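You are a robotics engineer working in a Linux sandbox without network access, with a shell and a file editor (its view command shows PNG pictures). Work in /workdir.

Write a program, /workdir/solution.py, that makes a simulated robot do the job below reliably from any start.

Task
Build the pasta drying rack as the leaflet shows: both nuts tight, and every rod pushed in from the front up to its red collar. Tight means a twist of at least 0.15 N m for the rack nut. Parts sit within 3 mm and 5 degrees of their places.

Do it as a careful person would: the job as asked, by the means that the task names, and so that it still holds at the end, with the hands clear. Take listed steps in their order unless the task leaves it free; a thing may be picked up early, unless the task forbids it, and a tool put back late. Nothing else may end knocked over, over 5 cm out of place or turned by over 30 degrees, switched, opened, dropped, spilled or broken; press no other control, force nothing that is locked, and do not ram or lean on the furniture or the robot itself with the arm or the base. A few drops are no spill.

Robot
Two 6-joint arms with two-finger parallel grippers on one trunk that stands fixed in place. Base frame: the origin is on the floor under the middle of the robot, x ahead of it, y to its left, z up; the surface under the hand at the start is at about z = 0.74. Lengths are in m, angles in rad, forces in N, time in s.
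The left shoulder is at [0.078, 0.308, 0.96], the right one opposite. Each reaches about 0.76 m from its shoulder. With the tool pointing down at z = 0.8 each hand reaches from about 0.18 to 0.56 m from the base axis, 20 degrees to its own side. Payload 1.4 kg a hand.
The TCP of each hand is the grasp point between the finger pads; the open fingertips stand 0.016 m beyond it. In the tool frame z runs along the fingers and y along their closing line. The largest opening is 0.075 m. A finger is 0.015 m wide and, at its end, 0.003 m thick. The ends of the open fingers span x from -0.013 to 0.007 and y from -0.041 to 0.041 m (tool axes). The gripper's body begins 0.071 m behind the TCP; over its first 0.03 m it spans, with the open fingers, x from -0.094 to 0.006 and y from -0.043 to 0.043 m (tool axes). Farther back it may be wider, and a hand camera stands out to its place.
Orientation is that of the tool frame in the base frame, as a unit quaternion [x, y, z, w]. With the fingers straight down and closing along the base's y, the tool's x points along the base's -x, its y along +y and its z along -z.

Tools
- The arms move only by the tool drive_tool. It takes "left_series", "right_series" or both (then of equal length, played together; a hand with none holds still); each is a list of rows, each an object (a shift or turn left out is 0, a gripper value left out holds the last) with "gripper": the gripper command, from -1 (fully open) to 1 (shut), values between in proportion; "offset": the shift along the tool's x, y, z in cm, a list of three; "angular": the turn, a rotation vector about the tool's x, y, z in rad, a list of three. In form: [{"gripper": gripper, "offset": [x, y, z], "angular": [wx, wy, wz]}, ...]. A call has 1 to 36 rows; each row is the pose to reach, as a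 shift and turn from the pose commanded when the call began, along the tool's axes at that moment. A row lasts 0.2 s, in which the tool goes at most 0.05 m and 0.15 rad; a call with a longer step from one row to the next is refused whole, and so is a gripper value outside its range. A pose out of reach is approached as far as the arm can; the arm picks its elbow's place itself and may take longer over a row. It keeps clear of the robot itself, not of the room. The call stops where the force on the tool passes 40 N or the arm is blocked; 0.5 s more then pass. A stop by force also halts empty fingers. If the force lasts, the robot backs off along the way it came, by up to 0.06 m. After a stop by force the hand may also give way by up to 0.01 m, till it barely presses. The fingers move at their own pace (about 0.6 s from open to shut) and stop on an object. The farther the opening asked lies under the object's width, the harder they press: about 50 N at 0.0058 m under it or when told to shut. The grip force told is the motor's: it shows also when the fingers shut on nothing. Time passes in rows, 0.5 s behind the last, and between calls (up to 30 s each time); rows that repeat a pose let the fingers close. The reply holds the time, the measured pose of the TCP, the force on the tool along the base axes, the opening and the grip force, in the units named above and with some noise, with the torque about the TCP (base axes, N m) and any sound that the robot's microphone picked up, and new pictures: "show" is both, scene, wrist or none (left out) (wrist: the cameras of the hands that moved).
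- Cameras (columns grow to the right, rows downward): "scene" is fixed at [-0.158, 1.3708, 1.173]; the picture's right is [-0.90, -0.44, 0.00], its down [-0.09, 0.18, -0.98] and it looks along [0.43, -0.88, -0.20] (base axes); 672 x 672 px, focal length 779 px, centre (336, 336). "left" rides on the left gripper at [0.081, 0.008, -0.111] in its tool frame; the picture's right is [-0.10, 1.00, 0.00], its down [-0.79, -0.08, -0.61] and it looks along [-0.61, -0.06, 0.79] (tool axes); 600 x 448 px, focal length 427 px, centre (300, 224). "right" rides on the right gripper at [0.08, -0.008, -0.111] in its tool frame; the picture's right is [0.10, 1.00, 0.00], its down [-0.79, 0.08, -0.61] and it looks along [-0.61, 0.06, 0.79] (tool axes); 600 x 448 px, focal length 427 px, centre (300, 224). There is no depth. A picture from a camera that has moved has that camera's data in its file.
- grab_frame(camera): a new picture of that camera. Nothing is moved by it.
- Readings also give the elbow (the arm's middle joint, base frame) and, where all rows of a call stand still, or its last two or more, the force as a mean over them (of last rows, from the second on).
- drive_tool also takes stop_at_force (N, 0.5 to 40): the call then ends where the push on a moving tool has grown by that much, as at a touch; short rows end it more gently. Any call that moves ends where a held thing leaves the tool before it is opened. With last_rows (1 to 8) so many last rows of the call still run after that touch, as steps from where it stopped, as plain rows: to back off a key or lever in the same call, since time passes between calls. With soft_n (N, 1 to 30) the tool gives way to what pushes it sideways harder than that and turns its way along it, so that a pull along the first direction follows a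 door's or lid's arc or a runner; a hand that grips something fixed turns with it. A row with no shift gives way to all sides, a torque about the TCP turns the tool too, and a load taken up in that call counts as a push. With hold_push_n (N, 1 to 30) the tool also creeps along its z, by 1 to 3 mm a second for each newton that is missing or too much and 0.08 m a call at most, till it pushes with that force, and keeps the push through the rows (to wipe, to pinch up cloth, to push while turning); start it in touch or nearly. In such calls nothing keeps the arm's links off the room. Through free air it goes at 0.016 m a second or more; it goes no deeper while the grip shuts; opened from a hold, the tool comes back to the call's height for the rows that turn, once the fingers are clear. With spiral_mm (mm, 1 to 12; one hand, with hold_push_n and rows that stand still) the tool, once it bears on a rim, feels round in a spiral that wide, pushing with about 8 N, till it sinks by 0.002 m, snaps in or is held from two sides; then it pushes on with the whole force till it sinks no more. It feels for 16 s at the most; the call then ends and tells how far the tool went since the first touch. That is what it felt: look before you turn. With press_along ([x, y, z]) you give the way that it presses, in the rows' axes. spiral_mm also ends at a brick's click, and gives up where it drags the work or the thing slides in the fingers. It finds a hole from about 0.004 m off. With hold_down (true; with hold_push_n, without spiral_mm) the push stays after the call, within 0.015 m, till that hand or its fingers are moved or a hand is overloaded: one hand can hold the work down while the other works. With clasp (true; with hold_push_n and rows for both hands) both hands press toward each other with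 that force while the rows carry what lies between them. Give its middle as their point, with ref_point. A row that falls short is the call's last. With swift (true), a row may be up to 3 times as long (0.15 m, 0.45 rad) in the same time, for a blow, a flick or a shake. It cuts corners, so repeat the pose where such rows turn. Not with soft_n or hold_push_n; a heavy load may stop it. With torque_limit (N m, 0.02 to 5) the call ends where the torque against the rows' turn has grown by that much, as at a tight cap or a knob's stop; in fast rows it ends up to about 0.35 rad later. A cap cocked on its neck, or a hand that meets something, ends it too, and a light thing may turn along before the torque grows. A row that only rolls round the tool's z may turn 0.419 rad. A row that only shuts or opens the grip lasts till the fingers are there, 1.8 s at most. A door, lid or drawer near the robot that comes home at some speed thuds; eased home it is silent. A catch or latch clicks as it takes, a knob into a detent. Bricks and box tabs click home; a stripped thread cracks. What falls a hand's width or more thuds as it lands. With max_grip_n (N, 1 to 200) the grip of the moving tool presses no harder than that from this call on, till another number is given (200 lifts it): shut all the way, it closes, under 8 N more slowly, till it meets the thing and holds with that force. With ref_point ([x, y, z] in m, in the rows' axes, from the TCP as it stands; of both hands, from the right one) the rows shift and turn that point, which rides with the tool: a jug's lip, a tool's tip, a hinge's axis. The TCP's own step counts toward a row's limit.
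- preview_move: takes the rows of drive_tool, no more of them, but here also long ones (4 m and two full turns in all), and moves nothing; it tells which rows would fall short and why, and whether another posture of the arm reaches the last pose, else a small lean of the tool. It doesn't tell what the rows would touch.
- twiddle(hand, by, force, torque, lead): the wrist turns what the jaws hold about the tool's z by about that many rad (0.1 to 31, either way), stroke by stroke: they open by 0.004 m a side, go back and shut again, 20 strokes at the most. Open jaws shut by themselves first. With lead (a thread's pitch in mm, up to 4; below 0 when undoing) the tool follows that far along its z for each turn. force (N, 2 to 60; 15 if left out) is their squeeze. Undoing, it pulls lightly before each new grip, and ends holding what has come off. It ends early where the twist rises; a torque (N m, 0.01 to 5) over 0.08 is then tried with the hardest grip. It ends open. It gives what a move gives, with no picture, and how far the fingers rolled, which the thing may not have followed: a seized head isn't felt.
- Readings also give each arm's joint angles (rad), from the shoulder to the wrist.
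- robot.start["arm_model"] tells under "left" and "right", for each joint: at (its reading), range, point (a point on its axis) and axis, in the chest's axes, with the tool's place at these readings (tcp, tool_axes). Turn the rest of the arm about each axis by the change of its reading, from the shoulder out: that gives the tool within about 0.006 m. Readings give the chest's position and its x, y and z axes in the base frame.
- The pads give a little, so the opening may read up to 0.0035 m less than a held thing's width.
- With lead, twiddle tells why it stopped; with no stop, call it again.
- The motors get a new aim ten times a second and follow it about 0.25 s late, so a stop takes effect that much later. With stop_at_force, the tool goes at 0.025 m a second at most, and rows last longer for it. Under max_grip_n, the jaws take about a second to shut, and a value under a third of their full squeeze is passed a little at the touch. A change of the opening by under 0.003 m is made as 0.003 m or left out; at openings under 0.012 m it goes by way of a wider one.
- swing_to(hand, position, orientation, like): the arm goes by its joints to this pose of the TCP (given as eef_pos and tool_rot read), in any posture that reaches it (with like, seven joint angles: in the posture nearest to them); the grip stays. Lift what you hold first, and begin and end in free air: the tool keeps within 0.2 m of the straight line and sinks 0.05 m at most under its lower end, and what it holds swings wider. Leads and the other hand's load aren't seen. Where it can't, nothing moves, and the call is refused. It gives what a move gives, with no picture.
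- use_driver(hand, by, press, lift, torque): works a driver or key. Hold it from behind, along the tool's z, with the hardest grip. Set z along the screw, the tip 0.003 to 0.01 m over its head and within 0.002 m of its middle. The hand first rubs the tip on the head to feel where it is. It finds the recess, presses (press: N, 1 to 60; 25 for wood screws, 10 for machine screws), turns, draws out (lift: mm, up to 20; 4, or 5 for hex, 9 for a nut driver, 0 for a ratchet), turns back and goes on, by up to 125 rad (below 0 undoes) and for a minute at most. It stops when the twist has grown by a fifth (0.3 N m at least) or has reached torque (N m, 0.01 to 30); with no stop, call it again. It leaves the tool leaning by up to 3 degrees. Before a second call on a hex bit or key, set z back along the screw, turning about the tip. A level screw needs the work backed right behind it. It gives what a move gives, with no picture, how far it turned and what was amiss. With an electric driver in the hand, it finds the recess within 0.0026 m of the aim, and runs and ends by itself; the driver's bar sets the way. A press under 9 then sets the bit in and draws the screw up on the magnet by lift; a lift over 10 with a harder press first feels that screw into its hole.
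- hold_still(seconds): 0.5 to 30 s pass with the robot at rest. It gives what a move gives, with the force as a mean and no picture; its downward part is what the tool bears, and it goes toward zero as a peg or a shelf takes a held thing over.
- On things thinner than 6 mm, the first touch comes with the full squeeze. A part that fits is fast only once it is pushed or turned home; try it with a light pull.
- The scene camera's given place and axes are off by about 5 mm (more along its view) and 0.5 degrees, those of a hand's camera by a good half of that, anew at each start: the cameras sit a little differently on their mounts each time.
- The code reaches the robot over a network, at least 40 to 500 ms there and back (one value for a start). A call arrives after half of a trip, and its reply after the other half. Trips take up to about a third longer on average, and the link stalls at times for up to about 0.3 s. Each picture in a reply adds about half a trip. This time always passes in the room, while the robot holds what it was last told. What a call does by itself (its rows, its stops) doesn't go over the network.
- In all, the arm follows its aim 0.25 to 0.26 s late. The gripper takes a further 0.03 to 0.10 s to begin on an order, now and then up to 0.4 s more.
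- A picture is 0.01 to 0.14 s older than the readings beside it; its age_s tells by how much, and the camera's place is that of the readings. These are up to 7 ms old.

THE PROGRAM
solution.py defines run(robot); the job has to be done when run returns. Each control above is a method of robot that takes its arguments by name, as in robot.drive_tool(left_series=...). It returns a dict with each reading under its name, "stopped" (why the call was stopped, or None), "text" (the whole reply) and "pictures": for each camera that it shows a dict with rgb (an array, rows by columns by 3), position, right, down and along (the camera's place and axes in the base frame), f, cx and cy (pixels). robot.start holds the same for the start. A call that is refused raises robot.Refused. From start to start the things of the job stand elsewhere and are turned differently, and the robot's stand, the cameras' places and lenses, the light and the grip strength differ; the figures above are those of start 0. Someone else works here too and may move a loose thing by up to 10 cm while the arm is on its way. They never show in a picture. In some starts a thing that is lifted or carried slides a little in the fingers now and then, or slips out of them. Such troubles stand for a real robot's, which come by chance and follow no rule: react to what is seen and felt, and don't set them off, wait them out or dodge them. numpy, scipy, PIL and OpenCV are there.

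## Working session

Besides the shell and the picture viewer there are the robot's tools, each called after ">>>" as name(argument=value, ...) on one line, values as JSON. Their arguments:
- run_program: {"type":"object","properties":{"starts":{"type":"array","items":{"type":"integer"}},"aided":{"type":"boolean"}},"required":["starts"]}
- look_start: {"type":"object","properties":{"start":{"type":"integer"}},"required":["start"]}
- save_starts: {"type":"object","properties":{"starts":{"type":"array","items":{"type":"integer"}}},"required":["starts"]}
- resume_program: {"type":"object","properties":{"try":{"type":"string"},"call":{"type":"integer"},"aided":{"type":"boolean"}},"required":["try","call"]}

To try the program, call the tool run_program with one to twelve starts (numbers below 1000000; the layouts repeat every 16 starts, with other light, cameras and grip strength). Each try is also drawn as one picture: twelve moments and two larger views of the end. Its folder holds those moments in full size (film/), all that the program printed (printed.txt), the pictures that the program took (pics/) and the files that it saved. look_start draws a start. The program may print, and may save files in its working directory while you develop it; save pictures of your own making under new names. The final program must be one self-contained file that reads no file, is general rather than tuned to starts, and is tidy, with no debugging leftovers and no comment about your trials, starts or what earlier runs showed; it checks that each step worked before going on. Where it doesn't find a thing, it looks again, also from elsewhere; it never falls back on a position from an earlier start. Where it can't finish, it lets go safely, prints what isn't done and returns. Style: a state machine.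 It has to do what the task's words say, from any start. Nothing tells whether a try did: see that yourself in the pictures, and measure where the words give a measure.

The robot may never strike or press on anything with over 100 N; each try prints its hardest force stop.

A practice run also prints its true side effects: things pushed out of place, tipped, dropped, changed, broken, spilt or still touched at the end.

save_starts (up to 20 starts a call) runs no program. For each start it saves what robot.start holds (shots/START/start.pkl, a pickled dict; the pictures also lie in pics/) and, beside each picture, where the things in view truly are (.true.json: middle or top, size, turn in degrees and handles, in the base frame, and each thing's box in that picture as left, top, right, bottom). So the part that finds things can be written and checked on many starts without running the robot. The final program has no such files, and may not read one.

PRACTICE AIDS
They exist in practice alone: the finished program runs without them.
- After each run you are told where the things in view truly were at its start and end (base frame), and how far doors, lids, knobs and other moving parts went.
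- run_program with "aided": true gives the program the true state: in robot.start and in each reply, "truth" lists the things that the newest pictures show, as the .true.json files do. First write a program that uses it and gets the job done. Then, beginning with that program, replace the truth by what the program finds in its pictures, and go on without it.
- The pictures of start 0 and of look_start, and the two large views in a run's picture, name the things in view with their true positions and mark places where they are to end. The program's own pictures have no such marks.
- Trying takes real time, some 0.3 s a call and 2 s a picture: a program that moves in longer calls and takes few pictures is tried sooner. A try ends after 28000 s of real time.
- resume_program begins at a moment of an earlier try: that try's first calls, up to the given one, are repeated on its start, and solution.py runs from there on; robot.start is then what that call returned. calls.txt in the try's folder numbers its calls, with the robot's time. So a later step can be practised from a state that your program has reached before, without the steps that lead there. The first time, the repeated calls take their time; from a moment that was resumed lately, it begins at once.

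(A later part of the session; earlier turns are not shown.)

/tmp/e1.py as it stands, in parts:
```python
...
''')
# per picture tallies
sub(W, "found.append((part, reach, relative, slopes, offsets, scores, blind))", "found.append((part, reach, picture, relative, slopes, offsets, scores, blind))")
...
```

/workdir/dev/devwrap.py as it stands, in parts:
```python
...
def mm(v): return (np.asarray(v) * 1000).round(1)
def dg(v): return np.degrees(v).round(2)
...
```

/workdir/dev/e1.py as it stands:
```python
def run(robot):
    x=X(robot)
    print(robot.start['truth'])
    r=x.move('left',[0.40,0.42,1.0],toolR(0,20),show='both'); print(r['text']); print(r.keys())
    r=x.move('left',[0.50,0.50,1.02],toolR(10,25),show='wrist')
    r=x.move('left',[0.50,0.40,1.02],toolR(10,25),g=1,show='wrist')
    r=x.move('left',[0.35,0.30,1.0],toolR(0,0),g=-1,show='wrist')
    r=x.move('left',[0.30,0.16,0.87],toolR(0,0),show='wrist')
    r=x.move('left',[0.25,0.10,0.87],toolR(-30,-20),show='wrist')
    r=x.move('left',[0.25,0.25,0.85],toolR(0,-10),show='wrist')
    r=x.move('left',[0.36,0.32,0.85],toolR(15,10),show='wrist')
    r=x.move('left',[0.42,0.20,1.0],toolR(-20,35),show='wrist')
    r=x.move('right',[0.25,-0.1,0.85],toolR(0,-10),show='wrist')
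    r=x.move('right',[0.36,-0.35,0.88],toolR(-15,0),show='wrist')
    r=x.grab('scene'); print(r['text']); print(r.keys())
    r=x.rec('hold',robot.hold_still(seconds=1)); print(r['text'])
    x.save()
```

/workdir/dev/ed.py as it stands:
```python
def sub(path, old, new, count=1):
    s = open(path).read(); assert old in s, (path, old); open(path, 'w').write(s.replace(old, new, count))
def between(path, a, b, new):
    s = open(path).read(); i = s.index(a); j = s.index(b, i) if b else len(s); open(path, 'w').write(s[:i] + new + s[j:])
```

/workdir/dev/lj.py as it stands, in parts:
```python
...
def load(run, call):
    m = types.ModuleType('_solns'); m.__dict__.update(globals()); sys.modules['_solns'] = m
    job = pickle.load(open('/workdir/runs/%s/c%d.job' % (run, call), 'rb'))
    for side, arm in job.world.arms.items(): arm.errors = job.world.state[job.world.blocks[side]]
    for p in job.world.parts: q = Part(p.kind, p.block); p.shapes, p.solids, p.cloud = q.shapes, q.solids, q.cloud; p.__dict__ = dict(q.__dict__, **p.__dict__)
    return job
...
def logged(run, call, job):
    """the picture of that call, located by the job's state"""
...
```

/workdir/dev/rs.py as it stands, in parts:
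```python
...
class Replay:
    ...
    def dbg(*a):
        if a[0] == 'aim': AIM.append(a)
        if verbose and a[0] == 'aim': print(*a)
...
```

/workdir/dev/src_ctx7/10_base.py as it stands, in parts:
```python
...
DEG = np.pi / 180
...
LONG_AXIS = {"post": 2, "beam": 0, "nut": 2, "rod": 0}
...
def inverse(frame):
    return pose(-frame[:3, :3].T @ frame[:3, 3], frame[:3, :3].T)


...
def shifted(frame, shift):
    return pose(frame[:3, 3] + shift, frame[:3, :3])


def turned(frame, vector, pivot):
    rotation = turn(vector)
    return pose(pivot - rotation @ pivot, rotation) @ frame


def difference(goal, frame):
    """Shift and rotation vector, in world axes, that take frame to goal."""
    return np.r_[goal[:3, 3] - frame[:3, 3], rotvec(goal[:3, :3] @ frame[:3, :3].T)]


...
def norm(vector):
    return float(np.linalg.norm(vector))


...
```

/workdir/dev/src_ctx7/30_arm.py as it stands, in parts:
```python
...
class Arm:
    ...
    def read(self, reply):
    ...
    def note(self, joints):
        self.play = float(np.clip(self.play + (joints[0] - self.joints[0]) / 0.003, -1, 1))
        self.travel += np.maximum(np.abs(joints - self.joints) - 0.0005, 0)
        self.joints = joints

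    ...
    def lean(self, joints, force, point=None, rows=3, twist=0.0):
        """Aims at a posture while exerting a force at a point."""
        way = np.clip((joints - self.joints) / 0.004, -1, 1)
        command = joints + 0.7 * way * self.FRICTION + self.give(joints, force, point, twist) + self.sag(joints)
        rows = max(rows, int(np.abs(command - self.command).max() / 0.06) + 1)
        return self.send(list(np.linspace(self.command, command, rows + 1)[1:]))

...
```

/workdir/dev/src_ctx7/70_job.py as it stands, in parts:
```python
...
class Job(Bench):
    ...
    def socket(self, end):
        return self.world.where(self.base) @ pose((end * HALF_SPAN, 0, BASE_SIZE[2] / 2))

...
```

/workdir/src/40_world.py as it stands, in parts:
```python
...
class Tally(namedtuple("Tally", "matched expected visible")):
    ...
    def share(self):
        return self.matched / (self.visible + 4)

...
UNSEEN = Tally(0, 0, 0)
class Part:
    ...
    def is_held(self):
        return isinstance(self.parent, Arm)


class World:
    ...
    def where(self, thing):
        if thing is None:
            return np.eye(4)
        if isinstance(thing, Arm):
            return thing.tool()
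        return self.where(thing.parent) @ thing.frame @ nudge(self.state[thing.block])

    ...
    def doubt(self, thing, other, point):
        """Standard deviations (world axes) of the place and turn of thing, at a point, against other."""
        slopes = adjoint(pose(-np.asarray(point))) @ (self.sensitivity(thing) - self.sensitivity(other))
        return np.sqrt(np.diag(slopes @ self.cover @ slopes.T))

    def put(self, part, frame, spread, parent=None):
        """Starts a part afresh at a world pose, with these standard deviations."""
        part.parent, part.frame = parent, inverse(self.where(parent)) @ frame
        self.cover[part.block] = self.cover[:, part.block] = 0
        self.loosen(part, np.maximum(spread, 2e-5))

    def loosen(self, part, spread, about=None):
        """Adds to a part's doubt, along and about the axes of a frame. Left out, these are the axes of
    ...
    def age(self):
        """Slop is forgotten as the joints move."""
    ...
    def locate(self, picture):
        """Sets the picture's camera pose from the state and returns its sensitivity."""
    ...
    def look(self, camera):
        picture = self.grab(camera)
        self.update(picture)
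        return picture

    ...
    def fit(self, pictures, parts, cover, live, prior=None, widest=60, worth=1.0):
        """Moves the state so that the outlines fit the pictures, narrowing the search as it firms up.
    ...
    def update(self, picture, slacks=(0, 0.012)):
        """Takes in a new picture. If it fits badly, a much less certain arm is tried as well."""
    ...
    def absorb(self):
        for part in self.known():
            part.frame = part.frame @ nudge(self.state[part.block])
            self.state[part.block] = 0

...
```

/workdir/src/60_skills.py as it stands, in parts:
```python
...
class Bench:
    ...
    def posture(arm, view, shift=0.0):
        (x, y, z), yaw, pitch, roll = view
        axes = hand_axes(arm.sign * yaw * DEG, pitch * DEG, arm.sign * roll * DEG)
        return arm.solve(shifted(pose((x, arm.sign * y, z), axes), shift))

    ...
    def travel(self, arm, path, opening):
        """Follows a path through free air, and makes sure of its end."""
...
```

```bash
cd /workdir; python3 - <<'EOF'
s=open('/tmp/e1.py').read(); s=s[:s.index('# per picture tallies')]
s+= r"""
between(W, '    def recover(self, picture, part):', '    def absorb(self', '''    def tally(self, picture, part):
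        self.fit([picture], [part], 1e-12 * np.eye(len(self.state)), False)
        return part.seen

    def recover(self, picture, part):
        \"\"\"Seeks a part that fits badly farther off, and moves it there if it then fits clearly better.
        For a held part the other cameras have a say.\"\"\"
        tallies = {picture: part.seen}
        for camera in self.casts if part.is_held() else ():
            if camera != picture.camera:
                other = self.look(camera)
                tallies[other] = part.seen
        frame, cover, before = self.where(part), self.cover.copy(), sum(tallies.values(), UNSEEN)
        best = before.score(1) + 6, part.frame, cover, before

        def guesses():
            if not part.is_held():
                yield from ((frame, size * np.array([1, 1, 0, 0, 0, 10])) for size in (0.003, 0.008))
                return
            tool, spread = part.parent.tool(), np.array([0.004, 0.0005, 0.004, 0.01, 0.06, 0.01])
            yield tool @ inverse(part.parent.grip.frame), spread / 2
            for angle in (0, -14, 14, -28, 28, -45, 45):
                yield turned(frame, angle * DEG * tool[:3, 1], tool[:3, 3]), spread
            middle = tool @ best[1]
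            for shift in (-0.008, 0.008, -0.016, 0.016, -0.026, 0.026):
                yield shifted(middle, shift * middle[:3, LONG_AXIS[part.kind]]), spread / 2

        for guess, spread in guesses():
            self.cover = cover.copy()
            self.put(part, guess, spread, part.parent)
            self.cover = self.fit(list(tallies), [part], self.cover, False, worth=1 / len(tallies))
            self.absorb()
            change, after = difference(self.where(part), frame), part.seen
            score = after.score(1) - 200 * norm(change[:3]) - 10 * norm(change[3:])
            is_better = after.share() > 0.5 and after.matched > 1.08 * before.matched + 2 and score > best[0]
            if is_better and not any(tally.share() > 0.6 and self.tally(view, part).matched < 0.5 * tally.matched
                                     for view, tally in tallies.items()):
                dbg('recovered', part.kind, mm(change[:3]), dg(change[3:]), tuple(after), 'from', tuple(best[3]))
                self.loosen(part, spread / 4)
                best = score, part.frame, self.cover, after
        _, part.frame, self.cover, part.seen = best

''')
"""
exec(s)
EOF
python3 dev/rs.py 034_start100 034_start96 034_start99 034_start101 034_start102 034_start104 > /tmp/o1 & python3 dev/rs.py 034_start105 034_start106 034_start107 034_start109 034_start110 034_start111 > /tmp/o2; wait; cat /tmp/o1 /tmp/o2
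```

```text
034_start100 missing 0 scene (662, 802, 856) [ -2.7  -1.5  -8.5 -10.2 -21.5  -2.1] aims [366, 366, 391, 366] 37s
034_start96 missing 0 scene (644, 838, 940) [-1.1 -2.6 -4.9  6.9  0.4 -9.8] aims [645] 32s
034_start99 missing 0 scene (1007, 1115, 1215) [ -2.2  -0.1  -2.2 -10.6  -6.6  -0.7] aims [1013] 30s
034_start101 missing 0 scene (945, 1043, 1069) [-4.6  2.4 -2.6 -7.2  0.3 -6.5] aims [922] 30s
034_start102 missing 0 scene (874, 997, 1207) [ 0.9 -0.8 -0.6 -1.7  5.8  5.9] aims [878] 35s
034_start104 missing 0 scene (725, 883, 1010) [-1.8 -0.7 -6.9  1.  -5.1  1.3] aims [720] 36s
034_start105 missing 0 scene (999, 1051, 1113) [ -1.   -0.3  -4.8 -10.   -4.8  -6.9] aims [438, 444] 35s
034_start106 missing 0 scene (1001, 1113, 1179) [ 3.  -4.5 -2.   2.1  1.2  1. ] aims [998] 36s
034_start107 missing 0 scene (1072, 1171, 1297) [-2.5  1.1 -6.8 -0.7 -1.   8.7] aims [1065] 31s
034_start109 missing 0 scene (874, 1015, 1079) [ 0.3 -3.8 -9.7 -4.8 -2.6  3.6] aims [870] 30s
034_start110 missing 0 scene (1197, 1318, 1389) [-8.3 -3.2 -2.9 -0.5 -5.7  0.5] aims [1200] 36s
034_start111 missing 0 scene (706, 809, 854) [-1.1 -2.2  2.4  2.2 -4.7 -2. ] aims [704] 37s
```

```bash
cd /workdir; grep -n "=====\|SETBACK\|recovered\|found" runs/034_start101/dbg.txt | cut -c1-170 | head -70
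```

```text
1:===== SURVEY call 0 t 0.0
20:===== SHIFT call 39 t 65.4
36:===== POST call 56 t 115.9
76:===== POST call 100 t 170.3
86:!!!!! SETBACK POST the post slipped out of the left hand call 111
87:===== RECOVER call 111 t 197.7
89:===== SEARCH call 116 t 207.3
113:found post [394.   31.6 781. ] [-0.84 -0.54 -0.  ]
114:===== POST call 127 t 238.8
159:===== BEAM call 170 t 312.1
227:===== NUT call 238 t 467.8
287:===== TIGHTEN call 298 t 605.4
345:===== NUT call 434 t 932.4
381:===== TIGHTEN call 475 t 998.4
422:===== ROD call 593 t 1306.8
479:===== ROD call 652 t 1391.9
533:===== ROD call 706 t 1477.8
557:recovered rod [ 6.  -0.2 -0.5] [0.   0.11 0.02] (87, 103, 133) from (70, 86, 116)
597:===== ROD call 767 t 1576.1
651:===== ROD call 816 t 1662.1
708:===== PRESS call 880 t 1762.5
723:===== ROD call 895 t 1782.5
777:===== ROD call 952 t 1860.7
835:===== ROD call 1009 t 1953.1
889:===== ROD call 1061 t 2033.2
937:===== PRESS call 1115 t 2123.2
955:!!!!! SETBACK PRESS a rod does not go in up to its collar call 1136
956:===== RECOVER call 1136 t 2148.8
958:===== PRESS call 1141 t 2164.0
976:!!!!! SETBACK PRESS a rod does not go in up to its collar call 1164
977:===== RECOVER call 1164 t 2198.1
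979:===== PRESS call 1169 t 2213.3
1000:!!!!! SETBACK PRESS a rod does not go in up to its collar call 1196
1001:===== RECOVER call 1196 t 2253.7
1003:===== PRESS call 1201 t 2269.2
1024:===== CHECK call 1226 t 2305.2
```

```bash
cd /workdir; sed -n 918,1045p runs/034_start101/dbg.txt | grep -v "held rod" | cut -c1-190; tail -25 runs/034_start101/printed.txt | cut -c1-250
```

```text
  pic 272 c1099 right jump [-0.1  0.   0.1] [0.   0.01 0.01] 0.7s base:6/6/6 beam:28/30/48 post:10/10/10 nut:20/27/27 rod:34/44/46
stage 105.0 sway 0.2 out 105.1 [-105.2   -0.5   -1.7]
  pic 273 c1101 right jump [-0.1  0.   0.1] [0.   0.   0.01] 0.7s base:6/6/6 beam:28/28/48 post:10/10/10 nut:21/27/27 rod:36/48/52
stage 80.0 sway 0.1 out 79.7 [-80.2  -0.5  -2.3]
  pic 274 c1103 right jump [-0.1  0.   0. ] [-0.    0.01  0.01] 0.7s base:6/6/6 beam:27/27/48 post:10/10/10 nut:22/27/27 rod:33/48/53
stage 55.0 sway 0.2 out 55.2 [-55.2  -0.6  -2.5]
  pic 275 c1105 right jump [-0.1  0.   0.1] [0.   0.01 0.01] 0.7s base:6/6/6 beam:27/27/48 post:7/8/10 nut:22/27/27 rod:36/56/63
stage 30.0 sway 0.3 out 31.2 [-31.4  -0.5  -1.8]
  pic 276 c1107 right jump [-0.1  0.   0. ] [-0.01  0.02  0.02] 0.7s base:6/6/6 beam:28/29/48 post:12/12/12 nut:13/19/19 rod:56/68/76
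stage 15.0 sway 4.7 out 19.6 [-19.2  -0.3  -1.1]
  pic 277 c1113 right jump [-0.1  0.   0. ] [-0.    0.02  0.01] 0.6s base:6/6/6 beam:27/27/48 post:7/9/10 nut:21/27/27
  pic 278 c1114 left jump [-0.3  0.1  0.2] [ 0.01  0.06 -0.06] 0.4s base:24/25/25 beam:40/53/65 rest:64/66/67 post:17/17/17,20/20/20 nut:8/13/13
  pic 279 c1115 scene jump [-0.  0.  0.] [0. 0. 0.] 0.2s base:55/57/57 beam:23/24/60 rest:76/77/77 post:36/38/39,85/86/86 nut:27/29/29
released rod [(69, 83, 88), (60, 64, 66), (38, 44, 74)] [ 0.7 -0.  -0.3] [ 0.01 -1.75  0.16]
===== PRESS call 1115 t 2123.2
watch right off 5.52 rise 22 0.11
  pic 280 c1117 right jump [-0.  -0.   0.1] [ 0.03  0.01 -0.  ] 0.3s base:7/7/7 beam:36/42/60 post:22/24/24 nut:23/28/28
  pic 281 c1119 left jump [ 0.1 -0.1  0.1] [-0.01 -0.07  0.03] 0.4s base:22/23/23 beam:40/52/64 rest:50/53/68 post:14/14/16,18/18/18 nut:8/13/13
confirm rod (50, 58, 65)
  pic 282 c1121 left jump [-0.2 -0.   0.2] [-0.01  0.02 -0.04] 0.4s base:33/33/33 beam:35/46/57 rest:62/63/70 post:5/5/8,14/14/15
confirm rod (53, 58, 65)
grasp rod left width 8.8 miss [-0.2 -0.1 -0.9]
  pic 283 c1127 right jump [-0.  0.  0.] [ 0.01  0.01 -0.  ] 0.6s base:7/7/7 beam:24/30/48 post:21/23/23 rod:48/60/65
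stage 15.0 sway 2.0 out 18.6 [-16.5  -0.1  -0.3]
  pic 284 c1129 right jump [-0.1 -0.  -0. ] [-0.    0.02 -0.  ] 0.6s base:7/7/7 beam:19/24/47 post:21/22/22 rod:57/62/67
stage 5.0 sway 6.1 out 18.4 [-11.8   0.2   0.2]
  pic 285 c1134 right jump [-0. -0. -0.] [-0.01  0.02 -0.  ] 0.6s base:7/7/7 beam:34/42/60 post:23/25/25 nut:23/28/28
  pic 286 c1135 left jump [-0.1  0.1  0.1] [ 0.03  0.06 -0.05] 0.5s base:19/20/20 beam:43/53/67 rest:66/69/69 post:10/10/14,16/16/16 nut:8/13/13
  pic 287 c1136 scene jump [0. 0. 0.] [0. 0. 0.] 0.2s base:55/57/57 beam:21/22/58 rest:76/77/77 post:35/38/39,86/86/86 nut:26/29/29
released rod [(63, 76, 80), (59, 64, 66), (39, 44, 74)] [ 0.1  0.  -0.2] [ 0.   -1.74  0.41]
!!!!! SETBACK PRESS a rod does not go in up to its collar call 1136
===== RECOVER call 1136 t 2148.8
  pic 288 c1141 scene jump [-0.  0.  0.] [0. 0. 0.] 0.1s base:43/44/44 beam:7/8/15 rest:76/77/77 post:85/86/86 nut:6/8/8
===== PRESS call 1141 t 2164.0
watch right off 5.53 rise 22 0.11
  pic 289 c1143 right jump [ 0.  -0.1  0.1] [ 0.02 -0.01 -0.05] 0.3s base:6/6/6 beam:35/41/60 post:24/26/26 nut:23/28/28
  pic 290 c1146 left jump [-0.4  0.1  0.4] [-0.02  0.04 -0.09] 0.4s base:21/21/21 beam:42/53/67 rest:65/66/66 post:14/14/15,17/17/17 nut:9/13/13
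confirm rod (50, 58, 65)
  pic 291 c1148 left jump [ 0.1 -0.   0.1] [-0.   -0.03  0.02] 0.3s base:32/32/32 beam:34/45/56 rest:66/68/69 post:2/2/7,14/14/15
confirm rod (51, 57, 65)
grasp rod left width 8.8 miss [-0.8 -0.3 -0.9]
  pic 292 c1155 right jump [-0.1  0.   0.1] [ 0.01  0.01 -0.  ] 0.7s base:6/6/6 beam:24/28/48 post:21/24/24 rod:54/61/65
stage 15.0 sway 1.7 out 17.8 [-16.8  -0.4  -0.3]
  pic 293 c1157 right jump [-0.1 -0.   0. ] [-0.    0.03 -0.01] 0.6s base:7/7/7 beam:22/26/47 post:20/22/22 rod:54/62/67
stage 5.0 sway 5.6 out 17.7 [-12.1   0.1   0.2]
  pic 294 c1162 right jump [-0.1 -0.   0.1] [0.   0.01 0.01] 0.5s base:7/7/7 beam:36/43/60 post:21/23/23 nut:23/28/28
  pic 295 c1163 left jump [-0.1  0.1  0.1] [ 0.02  0.05 -0.03] 0.4s base:19/19/19 beam:45/56/68 rest:66/68/68 post:12/12/14,14/14/14 nut:7/10/10
  pic 296 c1164 scene jump [0. 0. 0.] [0. 0. 0.] 0.2s base:54/57/57 beam:20/22/58 rest:76/77/77 post:36/37/39,86/86/86 nut:27/29/29
released rod [(66, 78, 81), (58, 65, 65), (39, 44, 73)] [ 2.3 -0.  -0.2] [ 0.   -1.72  0.56]
!!!!! SETBACK PRESS a rod does not go in up to its collar call 1164
===== RECOVER call 1164 t 2198.1
  pic 297 c1169 scene jump [-0.  0.  0.] [ 0.  0. -0.] 0.2s base:43/44/44 beam:8/9/16 rest:76/77/77 post:85/86/86 nut:6/10/10
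===== PRESS call 1169 t 2213.3
watch right off -6.97 rise 22 0.11
  pic 298 c1171 right jump [-0.1  0.   0.2] [0.04 0.03 0.01] 0.3s base:19/19/19 beam:40/44/59 rest:12/12/12 post:28/28/28 nut:26/30/30
  pic 299 c1174 left jump [-0.2  0.1  0.3] [-0.01  0.02 -0.08] 0.5s base:19/19/19 beam:45/53/66 rest:67/67/68 post:13/13/14,13/14/14 nut:6/10/10
confirm rod (50, 59, 64)
  pic 300 c1176 left jump [-0.   0.   0.2] [-0.01 -0.03  0.01] 0.3s base:26/26/26 beam:33/44/57 rest:67/68/71 post:2/2/5,14/14/15
confirm rod (52, 58, 64)
grasp rod left width 9.0 miss [0.8 0.2 0.3]
  pic 301 c1182 right jump [-0.  -0.   0.1] [-0.01 -0.01  0.  ] 0.6s base:18/18/18 beam:24/27/40 rest:11/12/12 post:25/25/25 rod:48/53/56
stage 15.0 sway -0.3 out 15.3 [-15.4  -0.3  -0.8]
  pic 302 c1184 right jump [-0. -0.  0.] [ 0. -0.  0.] 0.7s base:17/17/17 beam:23/25/39 rest:13/13/13 post:24/25/25 rod:47/52/55
stage 5.0 sway 3.9 out 14.7 [-10.5   0.6  -0.3]
  pic 303 c1188 right jump [-0.  0.  0.] [ 0.01  0.01 -0.01] 0.6s base:17/17/17 beam:23/27/41 rest:17/17/17 post:29/29/29 rod:43/52/57
stage -1.5 sway 8.6 out 13.5 [-4.   0.4  0.1]
  pic 304 c1194 right jump [-0.  -0.  -0.1] [-0.02 -0.01  0.02] 0.7s base:18/18/18 beam:24/34/49 rest:12/12/12 post:28/28/28
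  pic 305 c1195 left jump [-0.1 -0.  -0.3] [ 0.02  0.04 -0.03] 0.5s base:9/9/9 beam:40/55/67 rest:56/58/70 post:9/9/9,7/8/9 nut:3/8/8
  pic 306 c1196 scene jump [-0.  0. -0.] [-0. -0. -0.] 0.2s base:55/57/57 beam:17/21/56 rest:76/77/77 post:37/38/39,85/86/86 nut:24/29/29
released rod [(53, 68, 78), (61, 65, 65), (42, 45, 81)] [ 1.7  0.1 -0.2] [-0.   -0.81  0.94]
!!!!! SETBACK PRESS a rod does not go in up to its collar call 1196
===== RECOVER call 1196 t 2253.7
  pic 307 c1201 scene jump [-0.  0. -0.] [ 0. -0. -0.] 0.2s base:42/45/45 beam:8/9/16 rest:75/75/75 post:85/86/86 nut:10/11/11
===== PRESS call 1201 t 2269.2
watch right off 5.47 rise 22 0.11
  pic 308 c1203 right jump [-0.   0.1  0. ] [-0.03 -0.07  0.06] 0.3s base:7/7/7 beam:34/41/60 post:24/24/24 nut:20/28/28
  pic 309 c1206 left jump [ 0.1 -0.1 -0.2] [-0.02 -0.07 -0.03] 0.3s base:46/46/46 beam:41/52/64 rest:41/42/47 post:31/32/37,36/36/36
confirm rod (57, 64, 68)
  pic 310 c1208 left jump [ 0.  -0.2 -0.1] [-0.02 -0.07 -0.04] 0.3s base:41/42/42 beam:33/39/48 rest:46/48/50 post:12/12/15,30/31/31
confirm rod (54, 57, 59)
grasp rod left width 8.8 miss [ 0.2  0.  -0.5]
  pic 311 c1214 right jump [ 0.1 -0.1  0. ] [-0.02 -0.05  0.01] 0.6s base:7/7/7 beam:20/24/39 post:20/20/20 rod:58/64/65
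stage 5.0 sway -0.6 out 7.5 [-7.7 -0.1 -0.4]
  pic 312 c1217 right jump [ 0.1 -0.1  0. ] [-0.02 -0.05  0.01] 0.6s base:7/7/7 beam:18/22/36 post:22/22/22 rod:58/63/63
stage -1.5 sway 0.4 out 0.5 [ 0.5 -0.  -0.2]
  pic 313 c1221 right jump [ 0.1 -0.1 -0. ] [-0.03 -0.05  0.  ] 0.6s base:6/6/6 beam:17/20/36 post:20/23/23 rod:59/66/66
stage -3.5 sway 2.2 out 0.5 [ 2.3  0.  -0.1]
  pic 314 c1224 right jump [-0. -0. -0.] [-0.03 -0.04  0.03] 0.5s base:7/7/7 beam:26/30/48 post:23/23/23
  pic 315 c1225 left jump [ 0.2 -0.  -0.3] [-0.   -0.06  0.  ] 0.3s base:43/44/44 beam:45/50/61 rest:35/36/38 post:21/23/27,29/31/31
  pic 316 c1226 scene jump [-0.  0. -0.] [ 0. -0.  0.] 0.3s base:55/57/57 beam:17/17/49 rest:75/75/75 post:38/39/39,85/86/86 nut:1/1/1,24/29/29
released rod [(72, 79, 84), (68, 70, 70), (36, 40, 82)] [ 0.1  0.1 -0. ] [-0.    0.49 -0.09]
===== CHECK call 1226 t 2305.2
watch left off 0.0 rise 50 0
  pic 317 c1229 left jump [ 0.2 -0.1 -0.1] [ 0.03 -0.14  0.01] 0.6s base:44/44/44 beam:51/54/65 rest:12/14/14 post:39/39/41,4/4/4 nut:25/27/27
watch left off 0.0 rise 50 0
  pic 318 c1231 left jump [-0.2 -0.2  0.1] [-0.03 -0.02 -0.11] 0.5s base:36/36/36 beam:47/49/59 rest:17/18/19 post:38/39/41 nut:10/12/12
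watch left off 0.0 rise 22 0
  pic 319 c1233 left jump [-0.1 -0.2  0.1] [-0.05 -0.03 -0.07] 0.3s beam:36/39/49 rest:34/34/34 post:14/14/14 nut:21/24/26
watch right off 0.0 rise 35 0
  pic 320 c1236 right jump [-0.   0.1  0.1] [-0.   -0.12  0.05] 0.6s base:27/27/27 beam:36/42/58 post:22/23/23 nut:6/6/6
watch right off 0.0 rise 35 0
  pic 321 c1238 right jump [-0.   0.1 -0.1] [-0.03  0.03 -0.02] 0.7s base:22/24/24 beam:19/26/51 rest:19/20/20 post:14/14/14,13/13/13 nut:21/27/27
watch right off 0.0 rise 10 0
  pic 322 c1240 right jump [ 0.1  0.1 -0.2] [ 0.05 -0.01 -0.02] 0.7s base:26/26/26 beam:11/14/20 rest:34/34/34 post:22/22/22,51/52/52 nut:24/30/30,24/34/34
check rod (227, 241, 264) 0.2
check rod (282, 296, 321) 0.1
check rod (139, 151, 176) 0.1
check rod (163, 175, 198) 0.2
check rod (283, 304, 317) 0.2
check rod (275, 302, 307) 0.3
check rod (293, 314, 332) 0.3
check rod (267, 281, 303) 0.2
check rod (280, 308, 317) 0.3
POST: the post slipped out of the left hand
PRESS: a rod does not go in up to its collar
PRESS: a rod does not go in up to its collar
PRESS: a rod does not go in up to its collar
The rack is built.
```

```bash
cd /workdir; for r in runs/034_start*; do echo "$r PRESS $(grep -c '===== PRESS' $r/dbg.txt) catches: $(awk '/^stage/ && $4>1.5 && $6>2.5 {printf "%s/%s/%s ", $2,$4,$6}' $r/dbg.txt)"; done; cat src/30_arm.py | sed -n 165,324p
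```

```text
runs/034_start100 PRESS 0 catches: 
runs/034_start101 PRESS 5 catches: -1.5/4.0/5.0 -3.5/5.6/4.8 -1.5/5.0/6.2 -1.5/4.8/4.3 -1.5/5.4/6.8 15.0/4.7/19.6 15.0/2.0/18.6 5.0/6.1/18.4 15.0/1.7/17.8 5.0/5.6/17.7 5.0/3.9/14.7 -1.5/8.6/13.5 
runs/034_start102 PRESS 0 catches: 
runs/034_start104 PRESS 1 catches: 15.0/1.8/17.5 5.0/1.7/9.6 -1.5/4.8/5.7 
runs/034_start105 PRESS 0 catches: 
runs/034_start106 PRESS 0 catches: 
runs/034_start107 PRESS 0 catches: 
runs/034_start109 PRESS 0 catches: -1.5/6.7/5.7 -1.5/4.0/3.6 -3.5/6.0/4.6 -1.5/4.6/4.0 -1.5/3.7/5.5 -3.5/5.0/3.8 
runs/034_start110 PRESS 0 catches: 
runs/034_start111 PRESS 0 catches: 
runs/034_start96 PRESS 0 catches: -1.5/4.1/4.6 -3.5/5.3/5.0 -1.5/4.6/3.0 -1.5/3.6/4.6 
runs/034_start99 PRESS 0 catches: 
    def solve(self, goal, seed=None, model=None, margin=0.04):
        """Joint readings at which the tool is at goal, or None."""
        model = model or (lambda joints: self.true(joints, 0))
        seed = self.guess(goal) if seed is None else seed
        if seed is None:
            return None
        joints, scale = np.array(seed, float), np.array([1, 1, 1, 0.25, 0.25, 0.25])
        last = np.inf
        for count in range(30):
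            tool, points, axes = model(joints)
            miss = difference(goal, tool) * scale
            if norm(miss) < 3e-5:
                return joints
            if count > 7 and norm(miss) > 0.9 * last:
                break
            last = norm(miss)
            slopes = np.hstack([cross(axes, tool[:3, 3] - points), axes]) * scale
            step = np.linalg.solve(slopes @ slopes.T + (1e-6 + 0.02 * last ** 2) * np.eye(6), slopes @ miss)
            joints = np.clip(joints + step / max(1, np.abs(step).max() / 0.5),
                             self.limits[:, 0] + margin, self.limits[:, 1] - margin)
        return None

    def line(self, goals, seed=None, step=0.02):
        """Joints along straight pieces through the goals, from seed on; None if one is out of reach."""
        path = [self.joints if seed is None else seed]
        frame = self.true(path[0], 0)[0]
        for goal in goals:
            change = difference(goal, frame)
            count = max(1, int(np.ceil(max(norm(change[:3]) / step, norm(change[3:]) / (5 * step)))))
            for share in np.arange(1, count + 1) / count:
                joints = self.solve(pose(frame[:3, 3] + share * change[:3], turn(share * change[3:]) @ frame[:3, :3]),
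                                    path[-1], margin=0.015)
                if joints is None or np.abs(joints - path[-1]).max() > 0.5:
                    return None
                path.append(joints)
            frame = goal
        return path[1:]

    def hand(self, tool, opening):
        """(frame, hull) of the fingers and the hand."""
        return ([(tool @ pose(sign * opening / 2 * EY), hull) for sign in (-1, 1) for hull in self.FINGERS[sign]]
                + [(tool, hull) for hull in self.hand_hulls])

    def hulls(self, joints=None, opening=None):
        """(frame, hull) of the fingers, the hand, the links and, last, the camera."""
        links = self.true_chain(self.joints if joints is None else joints)[0]
        tool = links[5] @ self.tool_rest
        return (self.hand(tool, self.opening if opening is None else opening)
                + [(links[i], hull) for i, hull in self.link_hulls] + [(tool, self.camera_hull)])

    def hand_gap(self, other_tool, opening):
        """The distance to the other hand at a pose in this tool's axes, with both open that far."""
        own, other = (arm.hand(tool, opening) + [(tool, arm.camera_hull)]
                      for arm, tool in ((self, np.eye(4)), (self.partner, other_tool)))
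        cloud = np.vstack([apply(frame, hull.skin) for frame, hull in other])
        return min(hull.distance(apply(inverse(frame), cloud)) for frame, hull in own)

    def read(self, reply):
        joints = np.array(reply[self.side + "_joint angles"])[self.live]
        tool, points, axes = self.nominal(joints)
        joints += np.linalg.pinv(cross(axes, tool[:3, 3] - points).T) @ (reply[self.side + "_eef_pos"] - tool[:3, 3])
        self.note(joints)
        self.opening = reply[self.side + "_grip_width"]
        self.force = np.array(reply[self.side + "_ft_force"])
        self.torque = np.array(reply[self.side + "_ft_torque"])

    def note(self, joints):
        self.play = float(np.clip(self.play + (joints[0] - self.joints[0]) / 0.003, -1, 1))
        self.travel += np.maximum(np.abs(joints - self.joints) - 0.0005, 0)
        self.joints = joints

    def drive(self, path, opening=None, pace=1.0, push=0.0):
        """Follows a joint path, slowing at its ends and bends, leading each joint by its friction and exerting a push."""
        path = np.vstack([self.joints, path])
        tools = [self.nominal(joints)[0] for joints in path]
        rows = [max(norm(change[:3]) / 0.03, norm(change[3:]) / 0.1, np.abs(b - a).max() / 0.11) + 1e-9
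                for change, a, b in zip(map(difference, tools[1:], tools), path[1:], path)]
        steps = np.diff(path, axis=0)
        sizes = np.linalg.norm(steps[1:], axis=1) * np.linalg.norm(steps[:-1], axis=1)
        bends = np.r_[0, (sizes - (steps[1:] * steps[:-1]).sum(1)) / (sizes + 1e-4)]
        marks = np.r_[0, np.cumsum(rows + 3 * bends)] / pace
        count = int(np.ceil(marks[-1] + (1.2 if marks[-1] > 0.5 else 0)))
        speeds = np.minimum(1, np.minimum(np.arange(1, count + 1), np.arange(count, 0, -1)) * 0.45)
        times = np.cumsum(speeds) / speeds.sum() * marks[-1]
        aims = np.stack([np.interp(times, marks, column) for column in path.T], 1)
        weight = 9.81 * self.load * EZ + push
        ahead, commands = np.clip(self.command - self.joints - self.give(self.joints, weight), -self.FRICTION, self.FRICTION), []
        for before, aim in zip(np.vstack([self.joints, aims]), aims):
            share = np.clip(np.abs(aim - before) / 0.002, 0, 1)
            ahead = (1 - share) * ahead + share * np.sign(aim - before) * self.FRICTION
            commands.append(aim + ahead + self.give(aim, weight))
        for aim in aims[:-1]:
            self.note(aim)
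        return self.send(commands + commands[-1:], opening)

    def send(self, commands, opening=None, **options):
        """Sends joint commands as rows of drive_tool. Returns why they were cut short, or None."""
        steps = []
        for old, new in zip([self.command] + commands, commands):
            change = difference(self.nominal(new)[0], self.nominal(old)[0])
            steps += list(np.linspace(old, new, int(max(norm(change[:3]) / 0.045, norm(change[3:]) / 0.135)) + 2)[1:])
        for first in range(0, len(steps), 36):
            origin = inverse(self.nominal(self.command)[0])
            rows = []
            for joints in steps[first:first + 36]:
                step = origin @ self.nominal(joints)[0]
                rows.append({"offset": (100 * step[:3, 3]).tolist(), "angular": rotvec(step[:3, :3]).tolist()})
                if opening is not None:
                    rows[-1]["gripper"] = float(np.clip(1 - 2 * opening / MAX_OPENING, -1, 1))
            reply = self.robot.drive_tool(**{self.side + "_series": rows}, **options)
            self.command = np.array(joints)
            self.read(reply)
            self.partner.read(reply)
            is_short = "out of reach" in reply["text"]
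            self.adrift |= is_short
            if reply["stopped"] or (is_short and np.abs(self.joints - joints).max() > 0.04):
                for arm in (self, self.partner):
                    arm.command, arm.adrift = arm.joints + arm.sag(arm.joints), True
                return reply["stopped"] or "a pose was out of reach"
        return None

    def anchor(self):
        """Rows count from the commanded pose, which a stop leaves unknown. This sets it to where the arm is."""
        self.command, like = self.joints.copy(), np.zeros(7)
        tool, like[self.live] = self.nominal(self.joints)[0], self.joints
        with contextlib.suppress(self.robot.Refused):
            self.read(self.robot.swing_to(hand=self.side, position=tool[:3, 3].tolist(), like=like.tolist(),
                                          orientation=Rotation.from_matrix(tool[:3, :3]).as_quat().tolist()))
            self.adrift = False

    def lean(self, joints, force, point=None, rows=3, twist=0.0):
        """Aims at a posture while exerting a force at a point."""
        way = np.clip((joints - self.joints) / 0.004, -1, 1)
        command = joints + 0.7 * way * self.FRICTION + self.give(joints, force, point, twist) + self.sag(joints)
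        rows = max(rows, int(np.abs(command - self.command).max() / 0.06) + 1)
        return self.send(list(np.linspace(self.command, command, rows + 1)[1:]))

    def relax(self):
        self.lean(self.joints, 0 * EZ)

    def set_fingers(self, opening, force=200):
        self.send([self.command] * 3, opening, max_grip_n=force)
        return self.opening

    def settle(self, goal, point=None, close=0.0008, square=0.012, tries=6):
        """Creeps up on a goal against the joints' friction; point is where the miss is measured."""
        point = goal[:3, 3] if point is None else point
        lever = apply(inverse(goal), point)
        sag = self.sag(self.joints)
        for count in range(tries + 1):
            tool = self.tool()
            miss = np.r_[point - apply(tool, lever), difference(goal, tool)[3:]]
            if (norm(miss[:3]) < close and norm(miss[3:]) < square) or count == tries:
                return norm(miss[:3])
            step = np.linalg.lstsq(self.jacobian(self.joints, point), miss, rcond=0.01)[0]
            way, ahead = np.sign(step), self.command - self.joints - sag
            ahead += way * np.clip(0.6 * self.FRICTION - way * ahead, 0, 2.4 * self.FRICTION)
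            self.send([np.where(np.abs(step) > 0.0005, self.joints + step + ahead + sag, self.command)] * 2)
```

```bash
cd /workdir; sed -n 900,1020p runs/034_start101/dbg.txt | grep  "held rod\|stage\|threaded\|PRESS\|^rod" | cut -c1-170; cat dev/ro.py | head -30
```

```text
      held rod est-true [-7.5 -0.8  1.5] true [0.248, 0.182, 0.967] -92.0 91 inhand [-29.4  -0.1  22.8] [-0.13  0.05  0.09]
      held rod est-true [-7.1 -0.8  1.3] true [0.248, 0.182, 0.967] -92.0 91 inhand [-29.7  -0.1  23.1] [-0.13  0.12  0.08]
      held rod est-true [-6.1 -0.7  1. ] true [0.248, 0.182, 0.967] -92.0 91 inhand [-30.4  -0.4  24.4] [-0.02  0.57  0.25]
      held rod est-true [-6.7 -0.9  1.3] true [0.254, 0.183, 0.97] -92.0 90 inhand [-30.3  -0.4  24.4] [-0.01  0.62  0.27]
      held rod est-true [-6.4 -0.6  1.3] true [0.27, 0.182, 0.969] -92.0 90 inhand [-30.7  -0.4  24. ] [-0.03  0.24  0.25]
threaded [-0.  -0.1  1. ] depth 11.4 11.3 sway 0.2
      held rod est-true [-5.9 -0.4  1.4] true [0.288, 0.181, 0.968] -92.0 89 inhand [-30.8  -0.4  24.1] [-0.03 -0.38  0.24]
stage 105.0 sway 0.2 out 105.1 [-105.2   -0.5   -1.7]
      held rod est-true [-5.5 -0.2  1.3] true [0.313, 0.18, 0.968] -92.0 89 inhand [-31.3  -0.4  23.9] [-0.03 -0.72  0.24]
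stage 80.0 sway 0.1 out 79.7 [-80.2  -0.5  -2.3]
      held rod est-true [-6.  -1.   0.5] true [0.338, 0.18, 0.969] -92.0 88 inhand [-31.1  -0.4  23.3] [-0.04 -1.22  0.22]
stage 55.0 sway 0.2 out 55.2 [-55.2  -0.6  -2.5]
      held rod est-true [-5.9 -0.6  1.2] true [0.362, 0.179, 0.969] -92.0 88 inhand [-31.4  -0.4  23.5] [-0.04 -1.36  0.23]
stage 30.0 sway 0.3 out 31.2 [-31.4  -0.5  -1.8]
      held rod est-true [-0.8 -0.8  0.8] true [0.373, 0.179, 0.97] -92.0 89 inhand [-34.6  -0.4  25.5] [-0.04 -1.33  0.22]
stage 15.0 sway 4.7 out 19.6 [-19.2  -0.3  -1.1]
===== PRESS call 1115 t 2123.2
      held rod est-true [-0.5 -0.4  0.7] true [0.371, 0.179, 0.97] -92.0 88 inhand [-33.8   0.2  25.9] [-0.27 -1.71 -0.09]
stage 15.0 sway 2.0 out 18.6 [-16.5  -0.1  -0.3]
      held rod est-true [-1.1 -0.4  1. ] true [0.376, 0.179, 0.97] -92.0 89 inhand [-33.4   0.   25.9] [-0.24 -1.57 -0.04]
stage 5.0 sway 6.1 out 18.4 [-11.8   0.2   0.2]
!!!!! SETBACK PRESS a rod does not go in up to its collar call 1136
===== PRESS call 1141 t 2164.0
      held rod est-true [-0.1 -0.6  0.7] true [0.371, 0.179, 0.97] -92.0 88 inhand [-33.8   0.3  26.3] [-0.27 -1.65 -0.2 ]
stage 15.0 sway 1.7 out 17.8 [-16.8  -0.4  -0.3]
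      held rod est-true [-1.1 -0.4  0.9] true [0.376, 0.179, 0.97] -92.0 89 inhand [-33.1   0.1  26.1] [-0.16 -1.64 -0.02]
stage 5.0 sway 5.6 out 17.7 [-12.1   0.1   0.2]
!!!!! SETBACK PRESS a rod does not go in up to its collar call 1164
===== PRESS call 1169 t 2213.3
      held rod est-true [-1.5 -0.5  1.2] true [0.373, 0.179, 0.969] -92.0 88 inhand [-34.8   0.4  24.5] [-0.15 -1.65 -0.21]
stage 15.0 sway -0.3 out 15.3 [-15.4  -0.3  -0.8]
      held rod est-true [-0.8 -0.   0.1] true [0.377, 0.179, 0.97] -92.0 89 inhand [-34.4   0.1  25. ] [-0.05 -1.61 -0.06]
stage 5.0 sway 3.9 out 14.7 [-10.5   0.6  -0.3]
      held rod est-true [-0.9  0.6  0.6] true [0.383, 0.178, 0.97] -92.0 90 inhand [-33.9   0.1  24.6] [-0.12 -1.41 -0.2 ]
stage -1.5 sway 8.6 out 13.5 [-4.   0.4  0.1]
!!!!! SETBACK PRESS a rod does not go in up to its collar call 1196
===== PRESS call 1201 t 2269.2
      held rod est-true [-2.   0.4  0.7] true [0.381, 0.178, 0.97] -92.0 89 inhand [-39.3   0.3  15.5] [-0.3  -0.97 -0.2 ]
stage 5.0 sway -0.6 out 7.5 [-7.7 -0.1 -0.4]
      held rod est-true [-2.   0.4  0.7] true [0.389, 0.178, 0.97] -92.0 89 inhand [-39.    0.5  15.6] [-0.32 -0.9  -0.2 ]
stage -1.5 sway 0.4 out 0.5 [ 0.5 -0.  -0.2]
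      held rod est-true [-2.3  0.2  0.8] true [0.391, 0.178, 0.97] -92.0 89 inhand [-39.    0.3  15.6] [-0.29 -0.96 -0.13]
stage -3.5 sway 2.2 out 0.5 [ 2.3  0.  -0.1]
"""rod offsets along their axis against the beam, per picture: ro.py RUN from to"""
import pickle, sys, numpy as np
L = pickle.load(open('/workdir/runs/%s/log.pkl' % sys.argv[1], 'rb')); last = None
for i in range(int(sys.argv[2]), min(len(L), int(sys.argv[3]) + 1)):
    tr = L[i][2].get('truth', []); beam = [t for t in tr if t['name'] == 'rack beam']; base = [t for t in tr if t['name'] == 'rack base']
    if not beam or L[i][0] != 'grab_frame': continue
    b = np.array(beam[0]['centre']); a = np.radians(beam[0]['yaw']); u = np.array([np.cos(a), np.sin(a), 0]); u *= np.sign(u[1]); v = np.array([u[1], -u[0], 0])
    rods = {int(round((np.array(t['centre']) - b) @ u / 0.038)): round(float((np.array(t['centre']) - b) @ v * 1000)) for t in tr if t['name'] == 'drying rod' and abs(t['centre'][2] - 0.97) < 0.01}
    line = '%s beam %s tilt %s %s' % (dict(sorted(rods.items())), b, beam[0]['tilt'], [(t['centre'], t['tilt']) for t in base])
    if line != last: print(i, L[i][1]['camera'], line)
    last = line
```

```bash
cd /workdir; cat runs/034_start*/dbg.txt | grep "^stage" | tr -d '[]' | python3 -c "
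import sys, numpy as np, collections
d=collections.defaultdict(list)
for l in sys.stdin:
    w=l.split(); d[float(w[1])].append([float(w[3]), float(w[5]), float(w[6])+float(w[1]), float(w[7]), float(w[8])])
np.set_printoptions(precision=1, suppress=True, linewidth=200)
for k,v in d.items():
    v=np.array(v); print(k, len(v), 'sway,out,dx,y,z mean', v.mean(0), 'sd', v.std(0), 'z min/max', v[:,4].min(), v[:,4].max(), 'y', v[:,3].min(), v[:,3].max())
"; sed -n 1,60p src/30_arm.py | grep -n "FRICTION\|STIFF" ; grep -n "def sag" -A12 src/30_arm.py
```

```text
105.0 90 sway,out,dx,y,z mean [ -0.2 105.4  -0.7   0.   -0.8] sd [0.6 1.2 0.9 0.6 0.6] z min/max -2.6 0.4 y -2.1 1.8
80.0 90 sway,out,dx,y,z mean [-0.3 80.4 -1.  -0.  -0.9] sd [0.6 1.4 1.  0.6 0.7] z min/max -3.5 0.2 y -2.4 1.2
55.0 90 sway,out,dx,y,z mean [-0.3 55.5 -1.1  0.1 -0.9] sd [0.6 1.2 1.  0.5 0.7] z min/max -3.1 0.4 y -2.7 1.2
30.0 90 sway,out,dx,y,z mean [-0.3 30.5 -1.3  0.  -0.7] sd [0.6 1.4 0.9 0.6 0.6] z min/max -2.4 0.4 y -2.6 1.2
15.0 93 sway,out,dx,y,z mean [-0.2 15.8 -1.5  0.1 -0.7] sd [0.8 1.4 1.  0.6 0.5] z min/max -2.2 0.4 y -2.9 1.4
5.0 93 sway,out,dx,y,z mean [-0.   6.2 -1.7  0.  -0.6] sd [1.1 2.4 1.2 0.6 0.5] z min/max -2.0 0.8 y -3.1 1.2
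-1.5 93 sway,out,dx,y,z mean [ 1.7  0.8 -1.1 -0.1 -0.4] sd [1.5 2.2 0.8 0.5 0.4] z min/max -1.6 0.4 y -2.4 1.3
-3.5 19 sway,out,dx,y,z mean [ 2.9  1.1 -2.  -0.3 -0.6] sd [1.7 1.9 0.7 0.7 0.4] z min/max -1.6 0.0 y -2.7 1.0
38:    FRICTION = np.array([0.005, 0.009, 0.009, 0.007, 0.0055, 0.0065])
40:    STIFFNESS = np.array([80, 80, 80, 10, 10, 10])
134:    def sag(self, joints):
135-        return self.give(joints, 9.81 * self.load * EZ)
136-
137-    def guess(self, goal):
138-        """The posture of the faultless arm for a tool pose, in closed form; None if it is far out of reach."""
139-        def angle(axis, old, new):
140-            return np.arctan2(axis @ cross(old, new), old @ new - (axis @ old) * (axis @ new))
141-
142-        points, axes, normal = self.points, self.axes, self.axes[1]
143-        motion = goal @ inverse(self.tool_rest)
144-        swing = angle(axes[0], self.wrist - points[0], apply(motion, self.wrist) - points[0])
145-        motion = turned(motion, -swing * axes[0], points[0])
146-        roller = motion[:3, :3] @ axes[5]
```

```bash
cd /workdir; cat > dev/lean.py <<'EOF'
"""beam against base over a run (truth): lean.py RUN..."""
import pickle, sys, numpy as np
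for run in sys.argv[1:]:
    L = pickle.load(open('%s/log.pkl' % run, 'rb')); out = []; last = None
    for i, (n, kw, r) in enumerate(L):
        tr = r.get('truth', []); beam = [t for t in tr if t['name'] == 'rack beam']; base = [t for t in tr if t['name'] == 'rack base']
        if not beam or not base or n != 'grab_frame' or abs(beam[0]['centre'][2] - 0.97) > 0.003: continue
        a = np.radians(base[0]['yaw']); u = np.array([np.cos(a), np.sin(a), 0]); u *= np.sign(u[1]); v = np.array([u[1], -u[0], 0])
        d = np.array(beam[0]['centre']) - base[0]['centre']
        k = (int(round(d @ v * 1000)), int(round(d @ u * 1000)))
        if k != last: out.append('%d:%d,%d' % (i, *k))
        last = k
    print(run[-8:], len(L), ' '.join(out[-14:]))
EOF
python3 dev/lean.py runs/034_start{96,99,101,102,104,106,107,109,110,111}
```

```text
_start96 1014 764:7,0 770:3,0 804:1,0 819:4,0 822:3,0 860:1,0 876:4,0 879:3,0 889:2,0 893:1,0 935:2,0 938:1,0 991:3,0 994:1,0
_start99 1094 752:2,0 755:0,0 807:1,0 810:0,0 861:1,0 864:0,0 913:1,0 916:0,0 970:2,0 973:0,0 1022:1,0 1025:0,0 1071:1,0 1074:0,0
start101 1244 1113:1,0 1127:3,0 1129:7,0 1134:1,0 1155:2,0 1157:6,0 1162:1,0 1184:5,0 1188:9,0 1194:3,0 1214:1,0 1217:2,0 1221:4,0 1224:3,0
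start102 1015 807:1,0 809:0,0 821:2,0 824:0,0 877:3,0 880:2,0 919:0,0 935:2,0 939:4,0 942:2,0 955:1,0 959:0,0 992:2,0 995:0,0
start104 1031 717:0,0 751:1,0 768:0,0 805:2,0 808:1,0 847:0,0 862:2,0 865:0,0 908:1,0 911:0,0 958:1,0 961:0,0 1008:2,0 1011:0,0
start106 1047 652:0,-1 654:1,-1 667:2,-1 670:1,-1 711:0,-1 725:1,-1 728:0,-1 786:1,-1 790:5,-1 796:1,-1 856:2,-1 859:1,-1 1024:2,-1 1027:1,-1
start107 1022 718:-1,0 726:0,0 728:-1,0 730:0,0 774:-1,0 780:0,0 842:1,0 845:0,0 895:1,0 898:0,0 941:-1,0 943:0,0 999:1,0 1002:0,0
start109 1037 741:0,-1 777:4,-1 781:5,-1 787:0,-1 862:1,-1 865:0,-1 904:1,-1 906:0,-1 910:2,-1 913:0,-1 961:2,-1 964:0,-1 1014:2,-1 1017:0,-1
start110 1281 979:1,1 990:0,1 1033:1,1 1037:2,1 1040:1,1 1075:0,1 1090:1,1 1093:0,1 1142:1,1 1145:0,1 1204:2,1 1207:0,1 1258:1,1 1261:0,1
start111 1135 752:1,0 755:0,0 801:1,0 804:0,0 878:1,0 881:0,0 945:1,0 948:0,0 995:1,0 998:0,0 1062:1,0 1065:0,0 1112:2,0 1115:0,0
```

```bash
cd /workdir; cat > /tmp/t1.py <<'EOF'
exec(open('/workdir/dev/lj.py').read())
import re
for run in sys.argv[1:]:
    call = int(re.findall(r'===== CHECK call (\d+)', open('/workdir/runs/%s/dbg.txt' % run).read())[-1])
    job = load(run, call); w = job.world; out = [mm(job.beam.frame[1, 3]), mm(job.beam.frame[0, 3])]
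    w.loosen(job.beam, [0, 0, 0, 0.015, 0, 0], job.socket(0))
    for c in range(call, call + 18):
        try: p = logged(run, c, job)
        except IndexError: break
        if p is None: continue
        if p.posture: w.arms[p.camera].note(p.posture[0]); w.arms[p.camera].travel[:] = 1; w.age(); w.locate(p)
        w.update(p); out.append((p.camera[0], float(mm(job.beam.frame[1, 3]))))
    print(run, *out, mm(w.doubt(job.beam, job.base, w.where(job.beam)[:3, 3])[:3]))
EOF
python3 /tmp/t1.py 034_start{96,99,101,102,104} > /tmp/o1 & python3 /tmp/t1.py 034_start{106,107,109,110,111} > /tmp/o2; wait; cat /tmp/o1 /tmp/o2
```

```text
034_start96 -0.2 -0.3 ('s', 0.2) ('l', 0.2) ('l', 0.2) ('l', 0.2) ('r', 0.3) ('r', 0.3) ('r', 0.2) [0.2 0.4 0.1]
034_start99 0.4 -0.0 ('s', 0.5) ('l', 0.3) ('l', 0.3) ('l', 0.3) ('r', 0.4) ('r', 0.4) ('r', 0.4) [0.2 0.3 0.1]
034_start101 -0.0 -0.2 ('s', -0.5) ('l', -1.1) ('l', -1.1) ('l', -1.1) ('r', -1.1) ('r', -1.2) ('r', -1.2) [0.2 0.3 0.1]
034_start102 -0.3 0.1 ('s', 0.0) ('l', 0.1) ('l', 0.2) ('l', 0.1) ('r', 0.2) ('r', 0.2) ('r', 0.2) [0.3 0.3 0.1]
034_start104 0.3 -0.3 ('s', 0.3) ('l', 0.1) ('l', 0.2) ('l', 0.2) ('r', 0.3) ('r', 0.3) ('r', 0.3) [0.3 0.3 0.1]
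034_start106 0.4 -0.2 ('s', 0.6) ('l', 0.3) ('l', 0.3) ('l', 0.3) ('r', 0.4) ('r', 0.4) ('r', 0.4) [0.2 0.3 0.1]
034_start107 0.2 0.5 ('s', 0.2) ('l', 0.1) ('l', 0.2) ('l', 0.2) ('r', 0.2) ('r', 0.2) ('r', 0.1) [0.2 0.3 0.1]
034_start109 1.1 -0.7 ('s', 0.9) ('l', 0.9) ('l', 1.0) ('l', 1.0) ('r', 1.0) ('r', 1.0) ('r', 1.0) [0.3 0.3 0.1]
034_start110 0.6 0.2 ('s', 0.6) ('l', 0.5) ('l', 0.6) ('l', 0.6) ('r', 0.6) ('r', 0.5) ('r', 0.5) [0.2 0.3 0.1]
034_start111 0.1 0.2 ('s', 0.0) ('l', -0.1) ('l', -0.1) ('l', -0.1) ('r', -0.0) ('r', 0.0) ('r', -0.0) [0.3 0.3 0.1]
```

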